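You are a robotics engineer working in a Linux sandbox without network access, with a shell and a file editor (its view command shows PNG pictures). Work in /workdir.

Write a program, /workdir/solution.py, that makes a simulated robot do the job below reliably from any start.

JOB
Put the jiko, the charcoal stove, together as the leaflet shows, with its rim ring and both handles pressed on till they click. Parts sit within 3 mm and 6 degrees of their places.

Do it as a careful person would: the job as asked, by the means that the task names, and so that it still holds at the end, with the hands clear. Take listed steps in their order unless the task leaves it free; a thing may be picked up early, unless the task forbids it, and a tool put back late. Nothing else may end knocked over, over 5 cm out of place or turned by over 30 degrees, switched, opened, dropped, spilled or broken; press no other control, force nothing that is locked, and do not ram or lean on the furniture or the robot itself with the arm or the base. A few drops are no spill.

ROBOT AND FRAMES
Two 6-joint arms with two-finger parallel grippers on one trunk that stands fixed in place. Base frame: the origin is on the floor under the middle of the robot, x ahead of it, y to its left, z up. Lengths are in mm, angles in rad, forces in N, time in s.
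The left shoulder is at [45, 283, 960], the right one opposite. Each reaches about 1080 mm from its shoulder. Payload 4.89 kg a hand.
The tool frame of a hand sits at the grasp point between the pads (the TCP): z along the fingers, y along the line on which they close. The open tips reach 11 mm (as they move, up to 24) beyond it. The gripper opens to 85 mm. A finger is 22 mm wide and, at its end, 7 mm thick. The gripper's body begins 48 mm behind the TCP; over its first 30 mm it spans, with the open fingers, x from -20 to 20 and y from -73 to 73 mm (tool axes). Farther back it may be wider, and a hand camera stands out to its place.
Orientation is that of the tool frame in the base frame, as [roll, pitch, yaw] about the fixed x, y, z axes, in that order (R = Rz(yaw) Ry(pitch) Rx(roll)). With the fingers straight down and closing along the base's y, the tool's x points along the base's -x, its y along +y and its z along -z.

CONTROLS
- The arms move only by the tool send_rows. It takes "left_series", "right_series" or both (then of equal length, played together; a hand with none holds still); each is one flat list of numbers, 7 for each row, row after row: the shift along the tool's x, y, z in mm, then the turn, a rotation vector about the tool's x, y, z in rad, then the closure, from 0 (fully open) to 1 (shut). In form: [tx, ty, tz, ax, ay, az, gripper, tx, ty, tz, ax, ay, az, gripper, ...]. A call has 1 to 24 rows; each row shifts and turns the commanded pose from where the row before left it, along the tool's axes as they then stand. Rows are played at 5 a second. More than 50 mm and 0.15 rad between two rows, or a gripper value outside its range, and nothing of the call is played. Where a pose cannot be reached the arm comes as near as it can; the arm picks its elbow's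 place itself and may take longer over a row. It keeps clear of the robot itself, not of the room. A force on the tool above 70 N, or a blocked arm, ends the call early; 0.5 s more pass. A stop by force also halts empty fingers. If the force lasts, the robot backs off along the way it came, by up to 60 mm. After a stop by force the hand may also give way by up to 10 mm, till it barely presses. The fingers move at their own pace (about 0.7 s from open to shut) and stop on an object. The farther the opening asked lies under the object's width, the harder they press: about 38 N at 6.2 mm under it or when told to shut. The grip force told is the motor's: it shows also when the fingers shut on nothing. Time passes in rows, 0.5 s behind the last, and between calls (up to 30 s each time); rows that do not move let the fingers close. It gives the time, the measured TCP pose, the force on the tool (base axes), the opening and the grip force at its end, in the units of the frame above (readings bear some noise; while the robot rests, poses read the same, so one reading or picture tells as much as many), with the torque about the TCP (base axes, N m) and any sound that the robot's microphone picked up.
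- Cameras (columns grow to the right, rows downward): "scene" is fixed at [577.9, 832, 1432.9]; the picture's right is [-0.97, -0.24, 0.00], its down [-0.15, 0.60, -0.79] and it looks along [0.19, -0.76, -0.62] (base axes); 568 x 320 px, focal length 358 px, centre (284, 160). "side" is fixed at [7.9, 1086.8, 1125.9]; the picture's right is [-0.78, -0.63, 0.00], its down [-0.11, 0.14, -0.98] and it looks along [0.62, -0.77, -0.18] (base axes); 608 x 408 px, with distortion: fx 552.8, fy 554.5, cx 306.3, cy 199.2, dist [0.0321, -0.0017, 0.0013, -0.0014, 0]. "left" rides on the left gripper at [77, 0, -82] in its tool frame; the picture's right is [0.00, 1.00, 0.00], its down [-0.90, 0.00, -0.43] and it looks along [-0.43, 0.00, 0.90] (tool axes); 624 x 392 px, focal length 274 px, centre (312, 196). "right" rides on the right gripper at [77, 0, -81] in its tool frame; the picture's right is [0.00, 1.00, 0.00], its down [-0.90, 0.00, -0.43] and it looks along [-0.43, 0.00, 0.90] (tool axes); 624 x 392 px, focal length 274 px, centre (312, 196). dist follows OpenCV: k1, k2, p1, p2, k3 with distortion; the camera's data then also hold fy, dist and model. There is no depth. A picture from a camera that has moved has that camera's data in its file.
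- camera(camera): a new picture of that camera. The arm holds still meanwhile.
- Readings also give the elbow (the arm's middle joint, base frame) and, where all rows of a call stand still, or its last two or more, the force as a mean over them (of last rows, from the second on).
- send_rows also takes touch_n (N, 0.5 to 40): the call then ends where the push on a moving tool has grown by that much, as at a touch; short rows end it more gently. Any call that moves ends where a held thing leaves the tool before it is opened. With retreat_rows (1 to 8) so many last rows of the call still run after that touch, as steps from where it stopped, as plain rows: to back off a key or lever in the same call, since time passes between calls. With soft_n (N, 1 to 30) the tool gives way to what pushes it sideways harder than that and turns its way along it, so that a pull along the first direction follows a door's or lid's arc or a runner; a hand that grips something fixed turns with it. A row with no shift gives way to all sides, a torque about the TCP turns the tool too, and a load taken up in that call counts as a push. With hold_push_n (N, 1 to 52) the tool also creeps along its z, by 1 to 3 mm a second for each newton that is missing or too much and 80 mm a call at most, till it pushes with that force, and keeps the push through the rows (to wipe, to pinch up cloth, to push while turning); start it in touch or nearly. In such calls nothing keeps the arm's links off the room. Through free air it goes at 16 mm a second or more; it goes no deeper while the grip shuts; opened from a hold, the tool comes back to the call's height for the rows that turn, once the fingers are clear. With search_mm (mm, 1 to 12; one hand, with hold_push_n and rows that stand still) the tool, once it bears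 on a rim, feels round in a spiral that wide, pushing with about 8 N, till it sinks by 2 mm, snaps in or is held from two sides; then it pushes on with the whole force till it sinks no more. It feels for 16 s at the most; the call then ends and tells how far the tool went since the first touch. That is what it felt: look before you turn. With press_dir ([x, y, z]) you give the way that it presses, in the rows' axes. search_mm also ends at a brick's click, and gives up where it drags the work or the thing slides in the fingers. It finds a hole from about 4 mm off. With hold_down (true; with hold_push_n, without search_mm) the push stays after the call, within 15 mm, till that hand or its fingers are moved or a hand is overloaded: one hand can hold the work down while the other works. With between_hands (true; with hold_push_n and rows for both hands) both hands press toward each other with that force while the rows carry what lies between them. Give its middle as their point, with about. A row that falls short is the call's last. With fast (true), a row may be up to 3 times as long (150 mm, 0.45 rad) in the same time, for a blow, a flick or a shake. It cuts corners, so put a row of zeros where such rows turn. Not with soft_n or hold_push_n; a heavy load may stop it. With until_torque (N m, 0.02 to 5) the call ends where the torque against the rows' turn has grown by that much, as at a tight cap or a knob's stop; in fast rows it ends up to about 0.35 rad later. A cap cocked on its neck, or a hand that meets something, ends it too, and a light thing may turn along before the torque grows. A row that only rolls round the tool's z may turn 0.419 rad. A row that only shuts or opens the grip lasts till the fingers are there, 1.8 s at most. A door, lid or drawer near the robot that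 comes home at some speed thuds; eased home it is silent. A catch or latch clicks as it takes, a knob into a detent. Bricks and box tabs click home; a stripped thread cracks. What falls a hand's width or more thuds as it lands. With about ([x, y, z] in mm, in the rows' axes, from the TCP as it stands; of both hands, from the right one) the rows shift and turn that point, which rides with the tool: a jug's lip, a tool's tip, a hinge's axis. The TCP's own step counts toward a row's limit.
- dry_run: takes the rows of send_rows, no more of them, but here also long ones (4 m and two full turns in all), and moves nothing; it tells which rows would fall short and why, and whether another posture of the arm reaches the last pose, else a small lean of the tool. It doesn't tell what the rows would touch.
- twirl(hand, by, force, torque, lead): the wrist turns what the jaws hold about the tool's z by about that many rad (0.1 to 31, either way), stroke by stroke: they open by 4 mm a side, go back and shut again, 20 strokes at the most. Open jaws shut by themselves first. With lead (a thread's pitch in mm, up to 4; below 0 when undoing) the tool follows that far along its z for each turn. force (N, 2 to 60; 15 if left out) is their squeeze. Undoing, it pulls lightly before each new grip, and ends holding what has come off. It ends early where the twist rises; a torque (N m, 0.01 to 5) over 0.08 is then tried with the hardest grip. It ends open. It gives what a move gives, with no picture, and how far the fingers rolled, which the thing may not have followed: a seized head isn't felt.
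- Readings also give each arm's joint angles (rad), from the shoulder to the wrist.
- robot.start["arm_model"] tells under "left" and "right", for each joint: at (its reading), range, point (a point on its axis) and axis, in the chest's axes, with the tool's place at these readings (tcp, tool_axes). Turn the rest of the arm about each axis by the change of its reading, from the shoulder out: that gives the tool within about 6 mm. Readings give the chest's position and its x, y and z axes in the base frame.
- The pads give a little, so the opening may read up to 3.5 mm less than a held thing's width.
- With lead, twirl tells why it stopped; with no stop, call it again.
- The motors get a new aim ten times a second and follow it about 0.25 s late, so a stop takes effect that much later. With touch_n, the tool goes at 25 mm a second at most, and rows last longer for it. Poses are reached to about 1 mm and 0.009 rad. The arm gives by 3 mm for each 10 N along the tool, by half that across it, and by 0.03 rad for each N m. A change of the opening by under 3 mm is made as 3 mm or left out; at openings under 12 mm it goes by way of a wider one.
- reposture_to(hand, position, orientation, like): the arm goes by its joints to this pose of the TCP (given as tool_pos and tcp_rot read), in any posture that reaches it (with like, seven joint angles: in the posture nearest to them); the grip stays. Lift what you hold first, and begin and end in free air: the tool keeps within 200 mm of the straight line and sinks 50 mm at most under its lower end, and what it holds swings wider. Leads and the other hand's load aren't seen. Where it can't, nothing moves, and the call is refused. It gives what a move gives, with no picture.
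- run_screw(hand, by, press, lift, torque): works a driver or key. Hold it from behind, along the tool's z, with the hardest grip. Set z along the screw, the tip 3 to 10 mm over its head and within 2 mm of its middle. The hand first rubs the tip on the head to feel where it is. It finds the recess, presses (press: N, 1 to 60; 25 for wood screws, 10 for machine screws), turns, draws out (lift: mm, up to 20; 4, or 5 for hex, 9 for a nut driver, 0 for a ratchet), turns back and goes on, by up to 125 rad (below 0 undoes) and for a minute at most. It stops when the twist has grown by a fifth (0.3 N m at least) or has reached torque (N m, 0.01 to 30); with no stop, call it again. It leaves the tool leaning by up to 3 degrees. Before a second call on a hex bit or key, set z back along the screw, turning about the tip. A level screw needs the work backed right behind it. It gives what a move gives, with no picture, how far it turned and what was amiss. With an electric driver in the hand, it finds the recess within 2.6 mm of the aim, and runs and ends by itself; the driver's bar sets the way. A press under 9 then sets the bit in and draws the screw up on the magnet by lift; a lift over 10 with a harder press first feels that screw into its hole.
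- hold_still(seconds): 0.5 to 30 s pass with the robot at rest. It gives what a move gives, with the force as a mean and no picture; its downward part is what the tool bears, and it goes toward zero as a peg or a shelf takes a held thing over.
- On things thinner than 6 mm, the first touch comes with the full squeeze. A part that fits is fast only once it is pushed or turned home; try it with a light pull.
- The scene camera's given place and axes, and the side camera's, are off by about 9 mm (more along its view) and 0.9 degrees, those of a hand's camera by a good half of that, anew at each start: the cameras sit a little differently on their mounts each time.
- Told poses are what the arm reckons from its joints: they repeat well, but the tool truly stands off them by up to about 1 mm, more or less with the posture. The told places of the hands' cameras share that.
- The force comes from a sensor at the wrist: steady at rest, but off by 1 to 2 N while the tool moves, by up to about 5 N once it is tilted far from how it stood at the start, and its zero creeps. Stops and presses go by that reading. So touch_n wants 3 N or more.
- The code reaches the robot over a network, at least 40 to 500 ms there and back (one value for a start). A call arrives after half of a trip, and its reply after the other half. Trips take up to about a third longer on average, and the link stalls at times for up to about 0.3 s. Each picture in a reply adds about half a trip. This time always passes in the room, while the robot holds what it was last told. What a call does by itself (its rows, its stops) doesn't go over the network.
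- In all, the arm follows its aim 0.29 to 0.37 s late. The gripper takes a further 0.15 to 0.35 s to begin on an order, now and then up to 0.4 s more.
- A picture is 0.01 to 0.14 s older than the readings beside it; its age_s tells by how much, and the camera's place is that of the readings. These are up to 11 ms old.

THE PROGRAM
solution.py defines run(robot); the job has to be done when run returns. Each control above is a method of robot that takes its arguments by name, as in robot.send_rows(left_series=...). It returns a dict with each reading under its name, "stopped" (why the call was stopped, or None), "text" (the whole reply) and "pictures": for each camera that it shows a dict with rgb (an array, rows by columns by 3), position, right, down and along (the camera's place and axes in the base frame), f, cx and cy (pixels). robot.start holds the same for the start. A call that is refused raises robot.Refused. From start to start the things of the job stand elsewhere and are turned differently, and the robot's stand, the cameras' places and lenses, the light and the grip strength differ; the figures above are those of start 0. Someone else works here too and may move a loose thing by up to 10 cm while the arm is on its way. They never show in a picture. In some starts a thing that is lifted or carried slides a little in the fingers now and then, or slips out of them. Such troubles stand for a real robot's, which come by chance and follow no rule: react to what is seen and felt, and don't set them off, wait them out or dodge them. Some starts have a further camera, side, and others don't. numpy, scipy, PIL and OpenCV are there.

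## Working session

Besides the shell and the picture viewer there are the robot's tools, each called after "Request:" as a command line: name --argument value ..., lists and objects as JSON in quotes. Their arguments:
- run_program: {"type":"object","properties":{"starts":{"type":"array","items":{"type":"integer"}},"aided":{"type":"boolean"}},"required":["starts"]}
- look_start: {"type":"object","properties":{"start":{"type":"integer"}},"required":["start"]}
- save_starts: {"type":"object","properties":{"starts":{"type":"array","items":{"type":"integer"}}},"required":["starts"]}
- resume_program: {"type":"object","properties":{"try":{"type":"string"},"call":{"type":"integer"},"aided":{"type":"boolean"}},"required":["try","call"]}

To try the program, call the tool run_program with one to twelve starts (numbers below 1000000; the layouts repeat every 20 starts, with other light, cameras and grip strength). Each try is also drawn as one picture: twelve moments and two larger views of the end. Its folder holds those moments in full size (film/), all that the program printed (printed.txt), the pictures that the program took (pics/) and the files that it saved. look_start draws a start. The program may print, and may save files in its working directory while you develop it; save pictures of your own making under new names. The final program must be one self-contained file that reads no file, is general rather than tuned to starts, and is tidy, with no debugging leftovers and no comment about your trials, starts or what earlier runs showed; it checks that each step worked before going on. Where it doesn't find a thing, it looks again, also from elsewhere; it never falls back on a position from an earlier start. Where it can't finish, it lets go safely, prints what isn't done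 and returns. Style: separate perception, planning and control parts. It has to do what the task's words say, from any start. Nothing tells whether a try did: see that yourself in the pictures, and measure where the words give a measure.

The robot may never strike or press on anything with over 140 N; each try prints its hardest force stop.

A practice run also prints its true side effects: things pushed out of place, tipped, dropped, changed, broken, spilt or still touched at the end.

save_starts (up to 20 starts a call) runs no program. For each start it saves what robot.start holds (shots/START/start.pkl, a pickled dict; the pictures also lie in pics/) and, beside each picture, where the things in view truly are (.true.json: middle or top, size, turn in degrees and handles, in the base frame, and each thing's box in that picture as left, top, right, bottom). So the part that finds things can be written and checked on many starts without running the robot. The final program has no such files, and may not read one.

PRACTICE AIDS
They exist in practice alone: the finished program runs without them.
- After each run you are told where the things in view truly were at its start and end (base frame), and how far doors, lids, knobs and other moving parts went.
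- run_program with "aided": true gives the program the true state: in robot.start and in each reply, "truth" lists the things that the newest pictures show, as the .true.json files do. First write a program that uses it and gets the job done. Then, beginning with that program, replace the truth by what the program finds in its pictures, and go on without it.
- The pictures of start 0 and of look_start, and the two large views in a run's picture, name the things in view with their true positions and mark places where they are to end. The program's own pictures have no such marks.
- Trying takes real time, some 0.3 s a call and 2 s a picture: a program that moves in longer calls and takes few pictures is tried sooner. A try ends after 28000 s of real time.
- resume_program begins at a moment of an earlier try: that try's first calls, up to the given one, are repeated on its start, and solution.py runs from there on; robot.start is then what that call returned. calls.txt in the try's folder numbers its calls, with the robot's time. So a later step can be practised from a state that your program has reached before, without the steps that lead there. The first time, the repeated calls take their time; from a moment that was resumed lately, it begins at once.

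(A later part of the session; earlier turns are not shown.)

```bash
cd /workdir; cat src/40_perception.py
```

```text
# =====================================================================================
# Perception: colours, searching for a thing, fitting its edges
# =====================================================================================

# Mean and spread of each material's redness, blueness and brightness, relative to the table top.
TINTS = {"table": ((0.0, 0.01, 0.0), (0.03, 0.035, 0.25)),
         "board": ((0.173, -0.46, 0.15), (0.025, 0.06, 0.3)),
         "wood": ((0.307, -0.55, -0.15), (0.032, 0.13, 0.3)),
         "clay": ((0.6, -0.49, -0.35), (0.06, 0.09, 0.33)),
         "green": ((-0.55, -0.42, -0.62), (0.14, 0.08, 0.27)),
         "steel": ((0.18, -0.09, 0.15), (0.025, 0.08, 0.35)),
         "black": ((0.2, -0.17, -1.0), (0.06, 0.09, 0.33))}
ANY_TINT, OUTSIDE = -1, -2
TINT_NUMBERS = {name: number for number, name in enumerate(TINTS)}
HALO = 9.0  # how far round a thing its tint should no longer show
RECOGNISED, SURE = 0.5, 0.8  # likenesses at which a thing counts as seen, and as seen beyond doubt


def tint_numbers(shape, mirror=ANY_TINT):
    """The tint of each solid of a shape, then OUTSIDE (for a ray that hits none). Mirroring ones get the given tint."""
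    numbers = {**TINT_NUMBERS, "mirror": mirror, None: ANY_TINT}
    return np.array([numbers[solid.tint] for solid in shape.solids] + [OUTSIDE])


def unblocked(blockers, eye, points, slack=3.0):
    """Which points can be seen from the eye past the blockers, each a (shape, pose)."""
    reach = np.linalg.norm(points - eye, axis=1)
    rays = (points - eye) / reach[:, None]
    free = np.ones(len(points), bool)
    for shape, place in blockers:
        free &= shape.cast(apply(inv(place), eye), rays @ place[:3, :3])[0] > reach - slack
    return free


class Picture:
    """A picture from a hand's camera, with where the robot stood when it was taken."""

    def __init__(self, photo, arm, arms):
        self.arm, self.tool, self.opening = arm, arm.pose, arm.width
        self.focal, self.centre = float(photo["f"]), np.array([photo["cx"], photo["cy"]]) - 0.5
        self.rgb = np.ascontiguousarray(photo["rgb"], np.uint8)
        if photo.get("dist") is not None:
            lens = [np.array([[self.focal, 0, self.centre[0]], [0, fy, self.centre[1]], [0, 0, 1]])
                    for fy in (photo.get("fy", self.focal), self.focal)]
            self.rgb = cv2.undistort(self.rgb, lens[0], np.array(photo["dist"], float), None, lens[1])
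        self.size = np.array(self.rgb.shape[1::-1])
        self.robot = [(fingers_shape(round(arm.width)), arm.pose)]
        self.robot += [placed for other in arms if other is not arm for placed in other.shapes()]
        self.nudge = np.eye(4)  # how far the camera truly was from where the arm reckoned

    @property
    def camera(self):
        return self.tool @ self.arm.mount @ self.nudge

    def light(self):
        """The picture in proportion to the light, so that blur leaves an edge where it is."""
        return ((self.rgb.astype(np.float32) + 4) / 255) ** 2.2

    def tints(self):
        """For each tint and pixel, the chance (0 to 255) that the pixel shows it."""
        red, green, blue = np.log((cv2.GaussianBlur(self.rgb.astype(np.float32), (3, 3), 0.6) + 6)
                                  / np.float32(self.arm.table_colour + 6)).transpose(2, 0, 1)
        features = red - green + (blue - green) / 2, blue - green, (red + green + blue) / 3
        odds = np.array([1 / np.square(np.square(1 + sum(((f - m) / s) ** 2 for f, m, s in zip(features, mean, spread)) / 5))
                         / float(np.prod(spread)) for mean, spread in TINTS.values()])
        return (255 * odds / (odds.sum(axis=0) + 0.1)).astype(np.uint8)

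    def project(self, points):
        """The pixels of points, as (columns, rows), and which of the points are in view."""
        back = inv(self.camera).astype(points.dtype)
        q = (back[:3, :3] @ points.reshape(-1, 3).T + back[:3, 3:]).reshape(3, *points.shape[:-1])
        u, v = (q[i] / np.maximum(q[2], 1) * self.focal + float(self.centre[i]) for i in (0, 1))
        return (u, v), (q[2] > 20) & (u > 3) & (v > 3) & (u < self.size[0] - 4) & (v < self.size[1] - 4)

    def indices(self, pixels):
        """The places of pixels in the flattened picture."""
        u, v = (np.clip(along + 0.5, 0, float(size - 1)).astype(np.int32) for along, size in zip(pixels, self.size))
        return v * self.size[0] + u

    def chance(self, tint, pixels):
        return self.tints.take(tint * self.size.prod() + self.indices(pixels)) / np.float32(255)

    def cover(self, shapes):
        """A mask of the pixels that the shapes, each a (shape, pose), cover."""
        v, u = np.mgrid[2:self.size[1] + 5:5, 2:self.size[0] + 5:5]
        rays = np.stack([u - self.centre[0], v - self.centre[1], np.full(u.shape, self.focal)], axis=-1).reshape(-1, 3)
        covered = ~unblocked(shapes, self.camera[:3, 3], apply(self.camera, rays * 10)).reshape(u.shape)
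        return cv2.resize(np.uint8(covered), None, fx=5, fy=5)[:self.size[1], :self.size[0]]


def table_colour(pictures, height):
    """The colour of the blue-green table top in these pictures."""
    ground = np.array(list(itertools.product(range(550, 1000, 8), range(-650, 650, 8), [height])), float)
    colours = []
    for picture in pictures:
        pixels, seen = picture.project(ground)
        colours.append(cv2.blur(picture.rgb, (5, 5)).reshape(-1, 3)[picture.indices(pixels)[seen]])
    colours = np.concatenate(colours).astype(float)
    red, green, blue = colours.T
    blueness = np.where((blue > 0.8 * green) & (green > 35), (blue + green) / (2 * red + 1), 0)
    return np.median(colours[blueness > np.percentile(blueness, 95) - 0.14], axis=0)


class Outline:
    """The edges of a thing that a picture should show, matched to the edges that it does show."""

    def __init__(self, picture, thing, others):
        shape = thing.kind.shape
        eye = apply(inv(thing.pose), picture.camera[:3, 3])
        points, tangents = shape.edges(eye, int(np.clip(np.linalg.norm(eye - shape.middle) * 4 / picture.focal, 2, 7)))
        keep = picture.project(apply(thing.pose, points))[1]
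        keep &= np.linalg.norm(np.cross(unit(points - eye), tangents), axis=1) > 0.2
        keep[keep] = unblocked([(shape, np.eye(4))], eye, points[keep], 0.5)
        points, tangents = points[keep], tangents[keep]
        aside = unit(np.cross(points - eye, tangents)) * np.linalg.norm(points - eye, axis=1)[:, None] / picture.focal
        blockers = picture.robot + [(other.kind.shape, other.pose) for other in others if other is not thing]
        keep = unblocked(blockers, picture.camera[:3, 3], apply(thing.pose, np.concatenate(
            [points - 2 * aside, points + 2 * aside]))).reshape(2, -1).all(axis=0)
        self.picture, self.thing, self.points, self.tangents = picture, thing, points[keep], tangents[keep]
        self.sides = [tint_numbers(shape)[shape.cast(eye, unit(self.points + way * aside[keep] - eye))[1]] for way in (-1.2, 1.2)]
        self.is_crease = ((self.sides[0] == self.sides[1]) | (np.minimum(*self.sides) == ANY_TINT))

    def scan(self, reach):
        """Looks across the outline at each point, every half pixel up to the reach.

        Gives those steps and, for each point and step: the slope of the light (with a step more at both ends),
        the contrast, and how well the tints on the two sides agree with the thing's.
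        """
        picture = self.picture
        q, normals = self.seen()
        steps = np.arange(-reach - 2, reach + 2.01, 0.5)
        lines = (q[:, :2] / q[:, 2:] * picture.focal + picture.centre)[:, None] + steps[:, None] * normals[:, None]
        along = normals[:, None, ::-1] * [1, -1]
        profile = sum(cv2.remap(picture.light, np.float32(lines + k * along), None, cv2.INTER_CUBIC,
                                borderMode=cv2.BORDER_REPLICATE) for k in (-1.5, 0, 1.5)) / 3
        slope, contrast = (np.linalg.norm(p[:, 4:-2] - p[:, 2:-4], axis=2) for p in (profile, 255 * np.maximum(profile, 1e-4) ** 0.23))
        agreement = 1.0
        for own, facing, pixels in ((*self.sides, lines[:, :-8]), (*self.sides[::-1], lines[:, 8:])):
            tint = np.where(own == OUTSIDE, facing, own)[:, None]
            chance = picture.chance(np.maximum(tint, 0), (pixels[..., 0], pixels[..., 1]))
            agreement = agreement * np.where(tint < 0, 0.7, np.where(own[:, None] == OUTSIDE, 1 - chance, chance))
        return steps[4:-4], slope, contrast[:, 1:-1], agreement

    def seen(self):
        """The points in the camera's frame, and the outline's normals in the picture."""
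        relative = inv(self.picture.camera) @ self.thing.pose
        q = apply(relative, self.points)
        return q, unit(np.cross(q, self.tangents @ relative[:3, :3].T)[:, :2])

    def rates(self):
        """How many pixels each point moves across the outline for a twist of the thing, and for one of the camera."""
        q, normals = self.seen()
        pull = np.column_stack([normals, -(normals * q[:, :2]).sum(axis=1) / q[:, 2]]) * self.picture.focal / q[:, 2:]
        local = pull @ self.picture.camera[:3, :3].T @ self.thing.pose[:3, :3]
        return np.hstack([local, np.cross(self.points - self.thing.kind.shape.middle, local)]), -np.hstack([pull, np.cross(q, pull)])

    def match(self, reach):
        """For each point: the pixels to the matching edge, and the trust in that match."""
        steps, slope, contrast, agreement = self.scan(reach)
        before, here, after = slope[:, :-2], slope[:, 1:-1], slope[:, 2:]
        score = np.minimum(contrast, 28) * (0.25 + agreement) * np.exp(-(steps / reach) ** 2) * (here > before) * (here >= after)
        best = np.arange(len(score)), score.argmax(axis=1)
        a, b, c = before[best], here[best], after[best]
        offset = steps[best[1]] + np.clip(0.25 * (a - c) / np.minimum(a - 2 * b + c, -1e-12), -0.25, 0.25)
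        return offset, np.clip((contrast[best] - 4) / 12, 0, 1) * (0.4 + 0.6 * agreement[best]) * (score[best] > 0)


def spread(mm, degrees, axes=np.eye(4)):
    """How unsure a pose is, as a matrix that turns six unit errors into a twist.

    The standard deviations, one number or one for each axis, hold along and about the given axes.
    """
    rotation, lever = axes[:3, :3], np.cross(axes[:3, 3], axes[:3, :3].T).T
    return np.block([[rotation, lever], [0 * rotation, rotation]]) * np.r_[
        np.broadcast_to(mm, 3), np.radians(np.broadcast_to(degrees, 3))]


def fit(doubts, pictures, others, reaches=(6, 4, 2.5, 2, 1.5), shake=None, mounts=()):
    """Moves things till their edges lie on those in the pictures.

    doubts: for each thing to move, the spread of its present pose; others: things that may hide them;
    shake: for some pictures, the spread of the camera's pose, if it is less sure than usual;
    mounts: arms whose cameras' mounts are fitted too.
    """
    spreads = {**doubts, **{p: spread(0.5, 0.08) for p in pictures}, **(shake or {}), **{a: spread(5, 0.6) for a in mounts}}
    slots = {item: np.arange(6 * i, 6 * i + 6) for i, item in enumerate(spreads)}
    stiffness = block_diag(*[np.linalg.inv(s @ s.T) for s in spreads.values()])
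    moved = np.zeros(len(stiffness))
    for picture in pictures:
        picture.nudge = np.eye(4)
    for number, reach in enumerate(reaches):
        if number in (0, len(reaches) // 2):
            outlines = [Outline(picture, thing, [*others, *doubts]) for picture in pictures for thing in doubts]
        terms = []
        for outline in (o for o in outlines if len(o.points) > 3):
            (offset, trust), (by_thing, by_camera) = outline.match(reach), outline.rates()
            items = [(outline.thing, by_thing), (outline.picture, by_camera), (outline.picture.arm, by_camera)]
            items = [(slots[item], rate) for item, rate in items if item in slots]
            terms.append((offset, trust * np.where(outline.is_crease, 0.5, 1),
                          np.concatenate([s for s, _ in items]), np.hstack([rate for _, rate in items])))
        step = np.zeros(len(moved))
        for scale in reach * np.array([1, 0.7, 0.5, 0.4, 0.35, 0.35]):
            matrix, vector = stiffness.copy(), -stiffness @ moved
            for offset, trust, slot, rate in terms:
                weighted = rate.T * (2 * trust / (1 + ((offset - rate @ step[slot]) / scale) ** 2) ** 2)
                matrix[np.ix_(slot, slot)] += weighted @ rate
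                vector[slot] += weighted @ offset
            step = np.linalg.solve(matrix, vector)
        moved += step
        for thing in doubts:
            thing.pose = thing.pose @ about(thing.kind.shape.middle, twist(step[slots[thing]]))
        for picture in pictures:
            picture.nudge = picture.nudge @ twist(step[slots[picture]])
        for arm in mounts:
            arm.mount = arm.mount @ twist(step[slots[arm]])


def likeness(thing, pictures, others):
    """How well the pictures show the thing where it is believed to be.

    Gives a share, from 0 (not at all) to 1, and the support: by how much the edges seen outweigh those missed.
    """
    shape = thing.kind.shape
    points, normals, which = shape.skin(shape.radius / 14)
    tints = tint_numbers(shape)[which]
    points, normals = apply(thing.pose, points), normals @ thing.pose[:3, :3].T
    blockers = [(shape, thing.pose)] + [(other.kind.shape, other.pose) for other in others if other is not thing]
    edges, colours, support = np.array([0.0, 4.0]), np.array([0.0, 1.0]), 0.0
    for picture in pictures:
        outline = Outline(picture, thing, others)
        if len(outline.points) <= 3:
            continue
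        offset, trust = outline.match(2.5)
        met = (np.abs(offset) < 1) & (trust > 0.1)
        edges += met[~outline.is_crease].sum(), (~outline.is_crease).sum()
        support += (met * np.sqrt(trust) * (1 - offset ** 2 / 2) - np.where(outline.is_crease, 0.25, 0.4)).sum()
        eye = picture.camera[:3, 3]
        pixels, seen = picture.project(points)
        facing = (unit(eye - points) * normals).sum(axis=1)
        seen &= (facing > 0.1) & (tints >= 0)
        seen[seen] = unblocked(blockers + picture.robot, eye, points[seen], 1.0)
        chances = [picture.chance(np.maximum(tints, 0), np.add(pixels, [[du], [dv]])) for du in (-1, 1) for dv in (-1, 1)]
        colours += np.max(chances, axis=0)[seen] @ facing[seen], facing[seen].sum()
    return edges[0] / edges[1] * min(1.0, 1.5 * colours[0] / colours[1]), support


def overlap(a, b):
    """Whether two things would take up much of the same room."""
    if a.kind is b.kind:
        return np.linalg.norm(a.middle - b.middle) < 0.4 * a.kind.shape.radius
    if {a.kind, b.kind} == {BODY, PAN}:  # the pan's room is no part of the body's shape
        return False
    return (b.kind.shape.distance(apply(inv(b.pose), a.points(300))) < -4).mean() > 0.1


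def sample_tints(shape, count, usable=True):
    """Some of the usable points of the skin, their normals and their tints; even small patches of a tint get a good share."""
    points, normals, which = shape.skin(shape.radius / 18)
    tints = tint_numbers(shape, TINT_NUMBERS["steel"])[which]
    share = usable * (tints >= 0) / np.sqrt(np.bincount(tints + 1)[tints + 1])
    chosen = np.random.default_rng(0).choice(len(points), count, p=share / share.sum())
    return points[chosen], normals[chosen], tints[chosen]


def probes(shape, count):
    """Points just under the surface, and the tints that should show there."""
    points, normals, tints = sample_tints(shape, count)
    return points - 0.8 * normals, tints


def halo(shape, count, way):
    """Points beside a shape that lies this way, and the tints that should not show there."""
    points, normals, _ = shape.skin(shape.radius / 18)
    overhead = shape.middle + 5000 * way[2, :3]
    beside = np.isinf(shape.cast(overhead, unit(points + 0.6 * HALO * normals - overhead))[0])
    points, normals, tints = sample_tints(shape, count, beside)
    return points + HALO * normals, tints


class Search:
    """Finds things by their colours in several pictures, passing over what is known to be there.

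    table: the height that nothing lies under; top: if given, the outline outside which nothing is looked at.
    """

    def __init__(self, pictures, known, table, top=None):
        self.pictures, self.known, self.table = pictures, [], table
        self.open = [np.ones(picture.rgb.shape[:2], bool) if top is None else
                     cv2.erode(picture.cover([(Shape(top), shift(z=table))]), np.ones((5, 5))) > 0 for picture in pictures]
        for mask, picture in zip(self.open, pictures):
            mask &= cv2.dilate(picture.cover(picture.robot), np.ones((5, 5))) == 0
        self.dice = np.random.default_rng(0)
        self.pass_over(known)

    def pass_over(self, things):
        self.known += things
        shapes = [(thing.kind.shape, thing.pose) for thing in things if thing.kind not in BOARDS]
        for mask, picture in zip(self.open, self.pictures if shapes else ()):
            mask &= cv2.dilate(picture.cover(shapes), np.ones((5, 5))) == 0

    def evidence(self, tint, points):
        """The chance that the points have the tint, going by the pictures that show them."""
        points, total, views = np.float32(points), np.float32(0), np.float32(0.5)
        for mask, picture in zip(self.open, self.pictures):
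            pixels, seen = picture.project(points)
            seen &= mask.take(picture.indices(pixels))
            total, views = total + seen * picture.chance(tint, pixels), views + seen
        return total / views

    def top_view(self, tint, grid, height):
        return self.evidence(tint, np.insert(grid, 2, height, axis=-1))

    def patches(self, tint, height, joining):
        """The wide level patches of a tint, each as points; gaps of up to `joining` mm don't part them."""
        grid = np.stack(np.meshgrid(np.arange(300.0, 1150, 4), np.arange(-900.0, 900, 4), indexing="ij"), axis=-1)
        tinted = cv2.morphologyEx(np.uint8(self.top_view(TINT_NUMBERS[tint], grid, height) > 0.45), cv2.MORPH_OPEN, np.ones((3, 3)))
        labels = cv2.connectedComponents(cv2.dilate(tinted, np.ones((joining // 4 + 1,) * 2)))[1]
        sizes = np.bincount(labels.ravel(), tinted.ravel())
        return [np.float32(grid[(labels == label) & (tinted > 0)]) for label in np.flatnonzero(sizes > 400)]

    def table_top(self):
        """The outline of the table top within the arms' reach."""
        hull = cv2.convexHull(np.concatenate(self.patches("table", self.table, 0)))
        return cv2.approxPolyDP(hull, 5, True)[:, 0].astype(float)

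    def boards(self, shake):
        """The boards on which the parts are laid out."""
        rectangles = [cv2.minAreaRect(patch) for patch in self.patches("board", self.table + BOARD_THICKNESS, 60)]
        tries = [max((self.judge(kind, shift(*centre, self.table) @ turn(Z, yaw) @ twin, spread(4, (0.3, 0.3, 3)), shake)
                      for kind in BOARDS for twin in around(Z, 90)), key=first) for centre, _, yaw in rectangles]
        return [best for best in tries if best[1] > RECOGNISED]

    def sweep(self, kind, area, floors):
        """The spots inside the area (a polygon) where the kind may lie on one of the floors, the likeliest first.

        Each spot comes as a list of poses, one for each way of lying that fits there.
        """
        cell = float(np.clip(kind.shape.radius / 14, 3.5, 8))
        rim = int((kind.shape.radius + HALO) / cell) + 2
        xs, ys = (np.arange(low - rim * cell, high + rim * cell, cell) for low, high in zip(area.min(axis=0), area.max(axis=0)))
        grid = np.stack(np.meshgrid(xs, ys, indexing="ij"), axis=-1)
        inner = grid[rim:-rim, rim:-rim]
        view = functools.cache(lambda tint, level: self.top_view(tint, grid, self.table + level * 2 * cell) ** 2)
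        best = np.full((len(kind.resting), *inner.shape[:2]), -np.inf)
        choice, places = np.zeros(best.shape, int), []
        for w, way in enumerate(kind.resting):
            samples = [(*probes(kind.shape, 60), 1 / 60), (*halo(kind.shape, 30, way), -0.6 / 30)]
            for floor, yaw in itertools.product(floors, [0] if kind.is_round and abs(way[2, 2]) > 0.99 else range(0, 360, 12)):
                place = turn(Z, yaw) @ way
                places.append(shift(*-apply(place, kind.shape.middle)[:2], floor) @ place)
                total = np.zeros(inner.shape[:2], np.float32)
                for points, tints, weight in samples:
                    for (x, y, z), tint in zip(apply(places[-1], points), tints):
                        i, j = rim + round(x / cell), rim + round(y / cell)
                        total += weight * view(tint, round((z - self.table) / (2 * cell)))[i:i + len(total), j:j + total.shape[1]]
                choice[w][total > best[w]] = len(places) - 1
                best[w] = np.maximum(best[w], total)
        best[:, ~Prism([area], 0, 1).encloses(inner.reshape(-1, 2)).reshape(inner.shape[:2])] = -np.inf
        while best.max() > 0.03:
            peak = np.unravel_index(best.argmax(), best.shape)[1:]
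            near = np.linalg.norm(inner - inner[peak], axis=-1) < 0.8 * kind.shape.radius
            tops = [(score[near].max(), score[near].argmax(), chosen[near]) for score, chosen in zip(best, choice)]
            yield [shift(*inner[near][i]) @ places[chosen[i]] for score, i, chosen in tops if score > 0.7 * best.max()]
            best[:, near] = -np.inf

    def polish(self, kind, place, doubt, turns=()):
        """The pose near this one whose colours fit best, found by varying the best tries again and again."""
        points, tints = probes(kind.shape, 150)
        centred_on = pose(kind.shape.middle)

        def merit(poses):
            p = apply_each(poses, points)
            return self.evidence(tints, p).sum(axis=1) - np.maximum(self.table - 2 - p[..., 2].min(axis=1), 0)

        variants = np.array([np.eye(4), *turns])
        parents, count = place @ variants, 120
        for generation in range(10):
            steps = self.dice.normal(size=(count, 6)) @ doubt.T * self.dice.uniform(0.1, 1, (count, 1)) * 0.85 ** generation
            changes = np.tile(np.eye(4), (count, 1, 1))
            changes[:, :3, 3], changes[:, :3, :3] = steps[:, :3], Rotation.from_rotvec(steps[:, 3:]).as_matrix()
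            children = parents[self.dice.integers(len(parents), size=count)] @ centred_on @ changes @ inv(centred_on)
            children = np.concatenate([parents, children, parents[0] @ variants])
            parents = children[np.argsort(-merit(children))[:8]]
        return parents[0]

    def snap(self, kind, place, doubt):
        """The pose near this one at which the thing's outline meets the most edges."""
        outlines = [o for o in (Outline(picture, Thing(kind, place), self.known) for picture in self.pictures) if len(o.points) > 3]
        if not outlines:
            return place
        merits = []
        for outline in outlines:
            _, _, contrast, agreement = outline.scan(60)
            merit = np.clip((contrast - 4) / 12, 0, 1) * (0.25 + agreement) * np.where(outline.is_crease, 0.5, 1)[:, None]
            merits.append(cv2.blur(cv2.dilate(merit, np.ones((1, 3))), (5, 1)))
        merits, rates = np.concatenate(merits), np.concatenate([outline.rates()[0] for outline in outlines]) @ doubt
        parents = np.zeros((1, 6))
        for generation in range(10):
            steps = self.dice.normal(size=(600, 6)) * self.dice.uniform(0.1, 1.3, (600, 1)) * 0.8 ** generation
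            children = np.concatenate([parents, parents[self.dice.integers(len(parents), size=600)] + steps])
            columns = np.clip(2 * children @ rates.T + merits.shape[1] / 2, 0, merits.shape[1] - 1).astype(int)
            total = merits[np.arange(len(merits)), columns].sum(axis=1) - np.square(children).sum(axis=1)
            parents = children[np.argsort(-total)[:20]]
        return place @ about(kind.shape.middle, twist(doubt @ parents[0]))

    def judge(self, kind, place, doubt, shake=None):
        """Fits a thing to the pictures from this pose on. Gives its support, its likeness and the thing."""
        thing = Thing(kind, place)
        pictures = [picture for picture in self.pictures if picture.project(thing.points())[1].mean() > 0.2]
        fit({thing: doubt}, pictures, self.known, (6, 4, 2.5, 1.5),
            shake=None if shake is None else dict.fromkeys(pictures, shake))
        if thing.points(300)[:, 2].min() < self.table - 6 or any(overlap(thing, other) for other in self.known):
            return -np.inf, 0.0, thing
        return *likeness(thing, pictures, self.known)[::-1], thing

    def identify(self, kind, places, doubt, shake=None):
        """Judges these poses and those near them with the best colours, then the twins of the best. Gives the best of all."""
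        places = [*places, *(self.polish(kind, place, doubt, kind.turns) for place in places)]
        best = max((self.judge(kind, place, doubt, shake) for place in places), key=first)
        twins = [self.judge(kind, self.snap(kind, best[2].pose @ twin, doubt), doubt, shake)
                 for twin in (UPRIGHT, *kind.twins) if best[1] > 0.25]
        return max([best, *twins], key=first)

    def find(self, kind, area, floors, count=1, guesses=(), shake=None):
        """Up to `count` things of this kind that the pictures show well, each with its support and likeness."""
        found = []
        doubt = spread((6, 6, min(6, 5 * kind.tilt) + np.ptp(floors) / 12), (kind.tilt, kind.tilt, 10))
        for places in itertools.chain(guesses, itertools.islice(self.sweep(kind, area, floors), count + 4)):
            best = self.identify(kind, places, doubt, shake)
            rivals = [other for other in found if overlap(best[2], other[2])]
            if best[1] > RECOGNISED and all(best[0] > other[0] for other in rivals):
                found = sorted([best, *(other for other in found if other not in rivals)], key=first, reverse=True)[:count]
            if len(found) == count and all(share > SURE for _, share, _ in found):
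                break
        return found
```

```bash
cd /workdir; cat src/45_world.py
```

```text
class World:
    """What is believed about the table and the things on it, and how pictures change that belief."""

    def __init__(self, arms):
        self.arms, self.things, self.body = arms, [], None
        self.table = 760.0  # the height of a usual table, till the body shows the true one
        self.top = Prism([rectangle(450, 1100, -750, 750)], -1, 0)  # its outline
        self.far = 1000.0  # things that are no part of the job may stand beyond this x

    def other(self, arm):
        return self.arms[arm is self.arms[0]]

    def besides(self, *things):
        return [thing for thing in self.things if thing not in things]

    def loose(self, kind):
        return [thing for thing in self.things if thing.kind is kind and thing.seat is None]

    def seated(self):
        return [thing for thing in self.things if thing.seat is not None]

    def occupant(self, seat):
        return next((thing for thing in self.things if thing.seat is seat), None)

    def missing(self, kind):
        return sum(seat.kind is kind for seat in SEATS) - sum(thing.kind is kind for thing in self.things)

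    def on_body(self, thing):
        """A thing's pose in the body's frame."""
        return inv(self.body.pose) @ thing.pose

    def is_over_body(self, thing):
        return np.linalg.norm((thing.middle - self.body.pose[:3, 3])[:2]) < 150 and thing.points(300)[:, 2].min() > self.table + 40

    def whole(self, thing):
        """The shape of a thing; that of the body takes in the parts on it."""
        if thing is not self.body:
            return thing.kind.shape
        return Shape(*[solid.moved(self.on_body(part)) for part in (thing, *self.seated()) for solid in part.kind.shape.solids])

    def margin(self, points):
        """How far inside the table's outline the points are."""
        return -self.top.outline_distance(np.reshape(points, (-1, 3))[:, :2])

    def area(self, near=None, reach=150.0):
        """Where things may lie: on the table, this side of the far limit and, if asked, near a point."""
        low, high = self.top.low[:2], np.array([self.far - 10, self.top.high[1]])
        if near is not None:
            near = np.clip(near[:2], low, high)
            low, high = np.maximum(low, near - reach), np.minimum(high, near + reach)
        window = np.float32(rectangle(low[0], high[0], low[1], high[1]))
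        return cv2.intersectConvexConvex(np.float32(self.top.a), window)[1][:, 0].astype(float)

    def floors(self, near=None):
        """The heights at which a part may lie: on the table, on a board and, near the stove, on its levels."""
        by_stove = near is not None and np.linalg.norm((near - self.body.pose[:3, 3])[:2]) < 150
        return self.table + np.array([1, BOARD_THICKNESS, *((60, 78, 98, 118, 136) if by_stove else ())])

    def let_fall(self, thing):
        """Takes a part that has left a hand to lie on whatever is under it."""
        points = thing.points(300)
        for drop in np.arange(0, max(points[:, 2].min() - self.table, 0) + 1, 2.0):
            if any(other.kind.shape.distance(apply(inv(other.pose), points - (drop + 2) * Z)).min() < -1 for other in self.besides(thing)):
                break
        thing.pose, thing.tries = shift(z=-drop) @ thing.pose, 0

    def move(self, thing, place):
        """Puts a thing at this pose. The body stays level on the table and takes along all that is on it."""
        if thing is self.body:
            place = shift(*place[:2, 3], self.table) @ turn(Z, bearing(place[:3, 0]))
            for part in self.seated():
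                part.pose = place @ inv(thing.pose) @ part.pose
        thing.pose = place
        for arm in self.arms:
            if arm.load is thing:
                arm.grip.tool = inv(place) @ arm.pose

    def read_scene(self, pictures):
        """From the first pictures: the table, where the cameras sit on the hands, and the things."""
        for arm in self.arms:
            arm.table_colour = table_colour([picture for picture in pictures if picture.arm is arm], self.table)
        self.things, self.body, shake = [], None, spread(3, 0.3)
        search = Search(pictures, [], self.table - 60)
        self.add(search, search.find(BODY, self.area(), self.table + np.arange(-50, 51, 25), shake=shake))
        if not self.things:
            return
        self.body = self.things[0]
        self.calibrate(pictures)
        self.top = Prism([Search(pictures, [], self.table).table_top()], -1, 0)
        search = Search(pictures, self.things, self.table, self.top)
        self.far = max(self.far, self.body.pose[0, 3] + 120)
        for kind in (LINER, GRATE, RING):
            self.add(search, search.find(kind, self.area(), [self.table + 5], shake=shake))
        self.add(search, search.boards(shake))
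        self.calibrate(pictures)
        self.look_for((PAN, REST, HANDLE), pictures)

    def add(self, search, found):
        things = [thing for _, _, thing in found]
        self.things += things
        search.pass_over(things)

    def calibrate(self, pictures):
        fit({thing: spread(8, 2) for thing in self.things}, pictures, [], (10, 7, 5, 3, 2, 1.5), mounts=self.arms)
        self.table = self.body.pose[2, 3]
        self.move(self.body, self.body.pose)

    def look_for(self, kinds, pictures, near=None, reach=150.0):
        """Adds the parts of these kinds that are missing, where the pictures show them."""
        search = Search(pictures, self.things, self.table, self.top)
        for kind in kinds:
            stands = [[board.pose @ place] for board in self.things for held, place in board.kind.stands if held is kind]
            if self.missing(kind):
                self.add(search, search.find(kind, self.area(near, reach), self.floors(near), self.missing(kind), stands))

    def locate(self, thing, pictures):
        """Measures a loose part anew, weighing the other ways in which it might lie. Tells whether it was seen."""
        search = Search(pictures, self.besides(thing), self.table)
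        doubt = spread(4, 6)
        tries = [search.identify(thing.kind, [thing.pose], doubt)]
        if max(tries, key=first)[1] < SURE:
            tries += search.find(thing.kind, self.area(thing.middle), self.floors(thing.middle))
        return self.accept(thing, tries)

    def locate_body(self, pictures):
        """Searches for the body, with all that is on it, round its last place. Tells whether it was seen."""
        kind = Kind("stove", self.whole(self.body), [UPRIGHT], turns=BODY.turns, twins=BODY.twins, tilt=BODY.tilt)
        search = Search(pictures, self.besides(self.body, *self.seated()), self.table)
        return self.accept(self.body, search.find(kind, self.area(self.body.middle), [self.table], guesses=[[self.body.pose]]))

    def accept(self, thing, tries):
        _, share, best = max(tries, key=first, default=(0, 0, None))
        thing.lost = share <= RECOGNISED
        if not thing.lost:
            self.move(thing, best.pose)
        return not thing.lost

    def doubt(self, thing):
        """How a thing may have moved unseen: the body along the table, a part between the pads or along its socket."""
        if thing is self.body:
            return spread((2, 2, 0.7), (0.15, 0.15, 1.5))
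        for arm in self.arms:
            if arm.load is thing:
                return spread((2.5, 0.8, 2.5), (1.5, 5, 1.5), pose(-thing.kind.shape.middle) @ arm.grip.tool)
        if thing.seat is not None and thing.seat.play is not None:
            return spread(0.6 + 3 * np.abs(thing.seat.way), thing.seat.play)
        return spread(2.5, 3)

    def track(self, thing, pictures):
        """Follows a thing from where it was believed to be. Tells whether it was seen.

        A pose farther off is taken only if the pictures speak clearly for it.
        """
        search = Search(pictures, self.besides(thing), self.table)
        kind, doubt, shake = thing.kind, self.doubt(thing), spread(1, 0.15)
        wide = 3 * doubt if thing.seat is None else spread(6, 6)
        near = best = search.judge(kind, thing.pose, doubt, shake)
        for guess in (search.snap, search.polish, search.snap):
            best = max(best, search.judge(kind, guess(kind, best[2].pose, wide), doubt, shake), key=first)
            if best[1] > SURE:
                break
        clearly_better = best[0] > near[0] + 6 + 0.1 * abs(near[0]) or near[1] <= RECOGNISED
        return self.accept(thing, [near, best] if clearly_better else [near])

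    def refine(self, things, pictures):
        """Measures things finely against each other, as the hand that took the first picture has to meet them."""
        copies = {Thing(thing.kind, thing.pose): self.doubt(thing) for thing in things}
        shake = {**dict.fromkeys(pictures, spread(1.2, 0.2)), pictures[0]: spread(0.1, 0.03)}
        fit(copies, pictures, self.besides(*things), (4, 2.5, 2, 1.5), shake)
        for thing, measured in zip(things, copies):
            self.move(thing, measured.pose)
```

```bash
cd /workdir; cat src/20_robot_model.py src/60_control.py
```

```text
# =====================================================================================
# The robot: shape of a hand, kinematics of an arm
# =====================================================================================

DOWN = np.diag([-1.0, 1.0, -1.0])  # the tool's axes with the fingers straight down
FULL_OPENING = 85.3
STIFFNESS = 1.9  # N for each mm by which an arm gives
ACROSS_HAND = pose(rotation=np.column_stack([Y, Z, X]))


def finger_joint(width):
    """Where a finger is hinged to its link, as (y, z) of the tool."""
    out = 37.0 - (FULL_OPENING - width) / 2
    return np.array([13.2 + out, np.sqrt(57.5 ** 2 - out ** 2) - 77.5])


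def finger_reach(width):
    """How far the finger tips reach beyond the TCP."""
    return finger_joint(width)[1] + 44.5


@functools.lru_cache(maxsize=100)
def fingers_shape(width):
    """The fingers and the gripper's body at an opening in whole mm."""
    root, joint = np.array([13.2, -77.5]), finger_joint(width)
    swing = turn(Z, bearing(joint - root) - bearing((37.0, 44.0)))[:2, :2]
    crank = np.array([30.6, -83.5])
    elbow = crank + swing @ [31.5, -3.8]
    pieces = [(joint + rectangle(-7.4, -0.4, 7, 44.5), 11),
              (joint + [(-5, 7), (-0.4, 34), (4, 28), (4, 5), (20, -1), (22, -11), (-5, -5)], 8),
              (strip(root, joint, 12), 19.5),
              (strip(joint + [18, -6.5], elbow, 11), 9),
              (strip(crank, elbow, 13), 11)]
    fingers = [Prism([np.array(outline) * [side, 1]], -half, half, ACROSS_HAND)
               for outline, half in pieces for side in (1, -1)]
    return Shape(*fingers, box(-30, 30, -43, 43, -110, -65))


@functools.lru_cache(maxsize=100)
def hand_shape(width):
    """The whole hand, with its camera."""
    return Shape(*fingers_shape(width).solids, rod(39, -190, -105),
                 box(-17, 17, -17, 17, -32, 0, shift(77, 0, -81.6) @ turn(Y, -25.5)), box(35, 75, -8, 8, -124, -98))


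@functools.lru_cache(maxsize=100)
def hand_points(width):
    """Points on the hand's surface, densest at the finger tips."""
    solids = hand_shape(width).solids
    return np.concatenate([Shape(*solids[:2]).edges(Z, 5)[0], Shape(*solids[:4]).skin(7)[0],
                           Shape(*solids[4:10]).skin(11)[0], Shape(*solids[10:]).skin(17)[0]])


class Arm:
    """An arm's kinematics and its latest readings. The left arm is the right one mirrored."""

    SHOULDER = np.array([60.0, -420.0, 960.0])
    UPPER, FORE, ASIDE, WRIST, HAND = 425.0, 392.0, 134.0, 100.0, 242.0
    # Comfortable ranges of: trunk joint, shoulder, elbow, and the tool's pitch, sway and spin.
    LOWEST = np.array([-1.2, -1.0, 0.3, -1.6, -1.15, -2.95])
    HIGHEST = np.array([1.2, 1.8, 2.5, 1.0, 1.15, 2.95])

    def __init__(self, side):
        self.side = side
        self.outward = 1.0 if side == "left" else -1.0
        self.mirror = np.diag([1.0, -self.outward, 1.0, 1.0])
        self.pose = np.eye(4)
        self.width = FULL_OPENING
        self.force = np.zeros(3)
        self.closure = 0.0
        self.mount = np.eye(4)  # the camera in the tool's frame
        self.table_colour = None  # as this camera sees it
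        self.load = None  # the thing in the hand
        self.grip = None  # how it is held

    @property
    def hold(self):
        """The load's pose in the tool's frame."""
        return inv(self.grip.tool)

    def angles(self, poses):
        """The six angles named above for each tool pose; out of reach, the elbow's is below zero."""
        t = self.mirror @ np.reshape(poses, (-1, 4, 4)) @ self.mirror
        wrist = t[:, :3, 3] - self.HAND * t[:, :3, 2] - self.SHOULDER
        ahead = np.sqrt(np.maximum(wrist[:, 0] ** 2 + wrist[:, 1] ** 2 - self.ASIDE ** 2, 1))
        trunk = np.arctan2(wrist[:, 1], wrist[:, 0]) - np.arctan2(self.ASIDE, ahead)
        local = Rotation.from_rotvec(np.outer(-trunk, Z)).as_matrix() @ t[:, :3, :3] @ DOWN
        pitch = np.arctan2(local[:, 0, 2], local[:, 2, 2])
        sway = -np.arcsin(np.clip(local[:, 1, 2], -1, 1))
        spin = np.arctan2(local[:, 1, 0], local[:, 1, 1])
        u, v = ahead - self.WRIST * np.cos(pitch), wrist[:, 2] + self.WRIST * np.sin(pitch)
        c = (u * u + v * v - self.UPPER ** 2 - self.FORE ** 2) / (2 * self.UPPER * self.FORE)
        elbow = np.where(c < 1, np.arccos(np.clip(c, -1, 1)), 1 - c)
        shoulder = np.arctan2(u, v) - np.arctan2(self.FORE * np.sin(elbow), self.UPPER + self.FORE * np.cos(elbow))
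        return np.column_stack([trunk, shoulder, elbow, pitch, sway, spin])

    def slack(self, poses):
        """How far (rad) each pose stays inside the comfortable ranges; below zero if outside."""
        q = self.angles(poses)
        return np.minimum(q - self.LOWEST, self.HIGHEST - q).min(axis=1)

    def coordinates(self, poses):
        """Position, pitch, sway and spin: a straight line in these never winds up the wrist."""
        return np.column_stack([np.reshape(poses, (-1, 4, 4))[:, :3, 3], self.angles(poses)[:, 3:]])

    def tool_poses(self, coordinates):
        local = Rotation.from_euler("YXZ", coordinates[:, 3:]).as_matrix()
        position = coordinates[:, :3] * self.mirror.diagonal()[:3]
        x, y, _ = (position - self.SHOULDER).T
        trunk = np.arctan2(y, x) - np.arcsin(np.clip((self.ASIDE - self.HAND * local[:, 1, 2]) / np.hypot(x, y), -1, 1))
        t = np.tile(np.eye(4), (len(local), 1, 1))
        t[:, :3, :3] = Rotation.from_rotvec(np.outer(trunk, Z)).as_matrix() @ local @ DOWN
        t[:, :3, 3] = position
        return self.mirror @ t @ self.mirror

    def links(self, poses):
        """The links behind the hand as (one end, other end, radius), for each tool pose."""
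        t = self.mirror @ np.reshape(poses, (-1, 4, 4)) @ self.mirror
        trunk, shoulder, _, pitch = self.angles(poses)[:, :4, None].transpose(1, 0, 2)
        ahead, aside = np.cos(trunk) * X + np.sin(trunk) * Y, np.cos(trunk) * Y - np.sin(trunk) * X
        fingers, forward = t[:, :3, 2], np.cos(pitch) * ahead - np.sin(pitch) * Z
        elbow = self.SHOULDER + self.UPPER * (np.sin(shoulder) * ahead + np.cos(shoulder) * Z)
        third = t[:, :3, 3] - self.HAND * fingers
        second = third - self.WRIST * forward
        first = second - 127 * aside
        links = [(self.SHOULDER + 138 * aside, elbow + 138 * aside, 58), (elbow + 200 * aside, elbow - 50 * aside, 62),
                 (elbow + 7 * aside, first, 45), (first - 55 * aside, second, 43),
                 (second - 55 * forward, third, 43), (third - 55 * fingers, third + 55 * fingers, 42)]
        flip = self.mirror.diagonal()[:3]
        return [(a * flip, b * flip, radius) for a, b, radius in links]

    def balls(self, poses):
        """Balls that fill the links: their centres for each tool pose, and their radii."""
        links, counts = self.links(poses), (8, 5, 12, 6, 5, 4)
        centres = [np.linspace(*np.broadcast_arrays(a, b), count, axis=1) for (a, b, _), count in zip(links, counts)]
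        return np.concatenate(centres, axis=1), np.repeat([radius for _, _, radius in links], counts)

    def shapes(self, tool=None, width=None):
        """Hand and links as (shape, pose), where they are or as they would be."""
        tool = self.pose if tool is None else tool
        rods = [rod(radius, 0, np.linalg.norm(b[0] - a[0]), frame(a[0], b[0] - a[0], [0.3, 0.5, 0.8]))
                for a, b, radius in self.links(tool)]
        return [(hand_shape(round(self.width if width is None else width)), tool), (Shape(*rods), np.eye(4))]


# =====================================================================================
# Control: the only part that talks to the robot
# =====================================================================================

class Driver:
    """Plays tool paths, works the grippers and keeps the arms' readings up to date."""

    def __init__(self, robot):
        self.robot = robot
        self.arms = [Arm("left"), Arm("right")]
        self.clicked = False  # whether a click was heard since this was last cleared
        self.read(robot.start)
        for arm in self.arms:
            arm.closure = float(np.clip(1 - arm.width / FULL_OPENING, 0, 1))
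            photo = self.photo(arm)
            arm.mount = inv(arm.pose) @ frame(photo["position"], photo["along"], photo["right"])

    def read(self, reply):
        for arm in self.arms:
            arm.pose = pose(reply[f"{arm.side}_tool_pos"],
                            Rotation.from_euler("xyz", reply[f"{arm.side}_tcp_rot"]).as_matrix())
            arm.width = float(np.clip(reply[f"{arm.side}_width"], 0, FULL_OPENING))
            arm.force = np.array(reply[f"{arm.side}_force"], float)
            if arm.load is not None:
                arm.load.pose = arm.pose @ arm.hold
        self.clicked |= any(word in str(reply.get("heard", "")) for word in ("snap", "click"))

    def photo(self, arm):
        return self.robot.camera(camera=arm.side)["pictures"][arm.side]

    def play(self, paths, **options):
        """Runs each arm through its tool poses, one a row. Returns why it stopped early, or None."""
        count = max(map(len, paths.values()))
        rows = {}
        for arm, poses in paths.items():
            poses = [arm.pose, *poses, *[poses[-1]] * (count - len(poses))]
            rows[arm] = [[*untwist(inv(a) @ b), arm.closure] for a, b in zip(poses, poses[1:])]
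        for begin in range(0, count, 24):
            series = {f"{arm.side}_series": [float(v) for row in rows[arm][begin:begin + 24] for v in row] for arm in rows}
            try:
                reply = self.robot.send_rows(**series, **options)
            except self.robot.Refused as refusal:
                raise Setback(f"a move was refused: {refusal}") from None
            self.read(reply)
            for arm in self.arms:
                if arm.load is not None and not arm.grip.is_filled(arm.width):
                    raise Setback(f"the {arm.load.kind.name} left the {arm.side} hand")
            if reply["stopped"]:
                return reply["stopped"]
        return None

    def set_openings(self, widths):
        """Opens or shuts the hands, given by arm, and waits for the fingers."""
        closures = {arm: float(np.clip(1 - width / FULL_OPENING, 0, 1)) for arm, width in widths.items()}
        changed = [arm for arm in closures if abs(closures[arm] - arm.closure) > 0.01]
        for arm in changed:
            arm.closure = closures[arm]
        if changed:
            self.play({arm: [arm.pose] * 4 for arm in changed})

    def slide(self, goals, step=10.0, **options):
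        """Moves straight to the goals, at most `step` mm a row. Returns why it stopped early, or None."""
        gaps = np.array([gap(arm.pose, goal) for arm, goal in goals.items()])
        count = int(max(gaps[:, 0].max() / step, gaps[:, 1].max() / min(step / 2, 6))) + 1
        paths = {arm: [blend(arm.pose, goal, min(i + 1, count) / count) for i in range(count + 1)] for arm, goal in goals.items()}
        return self.play(paths, **options)

    def settle(self, arm, goal, point=(0, 0, 0), touch=6.0):
        """Moves straight to a goal close by, then takes up what a point of the tool's frame is still off."""
        stopped = self.slide({arm: goal}, touch_n=touch) if gap(arm.pose, goal)[1] > 0.6 else None
        for _ in range(3):
            miss = apply(goal, point) - apply(arm.pose, point)
            if stopped or np.linalg.norm(miss) < 0.35:
                break
            stopped = self.slide({arm: pose(miss) @ arm.pose}, touch_n=touch)
        if stopped:
            raise Setback(f"the {arm.side} hand met something: {stopped}")

    def follow(self, arm, path):
        """Runs through a path in free air and comes to rest at its end."""
        stopped = self.play({arm: [*path, path[-1]]})
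        if not stopped and gap(arm.pose, path[-1])[0] > 2.5:
            stopped = self.slide({arm: path[-1]})
        if stopped:
            raise Setback(f"the {arm.side} arm was stopped on its way: {stopped}")

    def push(self, arm, way, force, **options):
        """Creeps along a direction till the tool pushes with this force."""
        self.play({arm: [arm.pose] * 2}, hold_push_n=force, press_dir=[float(v) for v in arm.pose[:3, :3].T @ way], **options)

    def press(self, arms, way, most):
        """Pushes along a direction, a little harder at a time, till it clicks or each hand gives `most` N; then lets up."""
        free = {arm: arm.force for arm in arms}

        def pushes():
            return {arm: (free[arm] - arm.force) @ way for arm in arms}

        for _ in range(14):
            going = [arm for arm, push in pushes().items() if push < most]
            if self.clicked or not going or self.slide({arm: pose(2.5 * way) @ arm.pose for arm in going}):
                break
        self.slide({arm: pose(-way * (max(push, 0) / STIFFNESS + 1.5)) @ arm.pose for arm, push in pushes().items()})

    def relax(self, arm, free):
        """Gives way to the level push on the tool, till the force reads as it did in free air."""
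        for _ in range(3):
            push = (arm.force - free) * [1, 1, 0]
            if np.linalg.norm(push) > 3:
                self.slide({arm: pose(push / (3 * STIFFNESS)) @ arm.pose})
```

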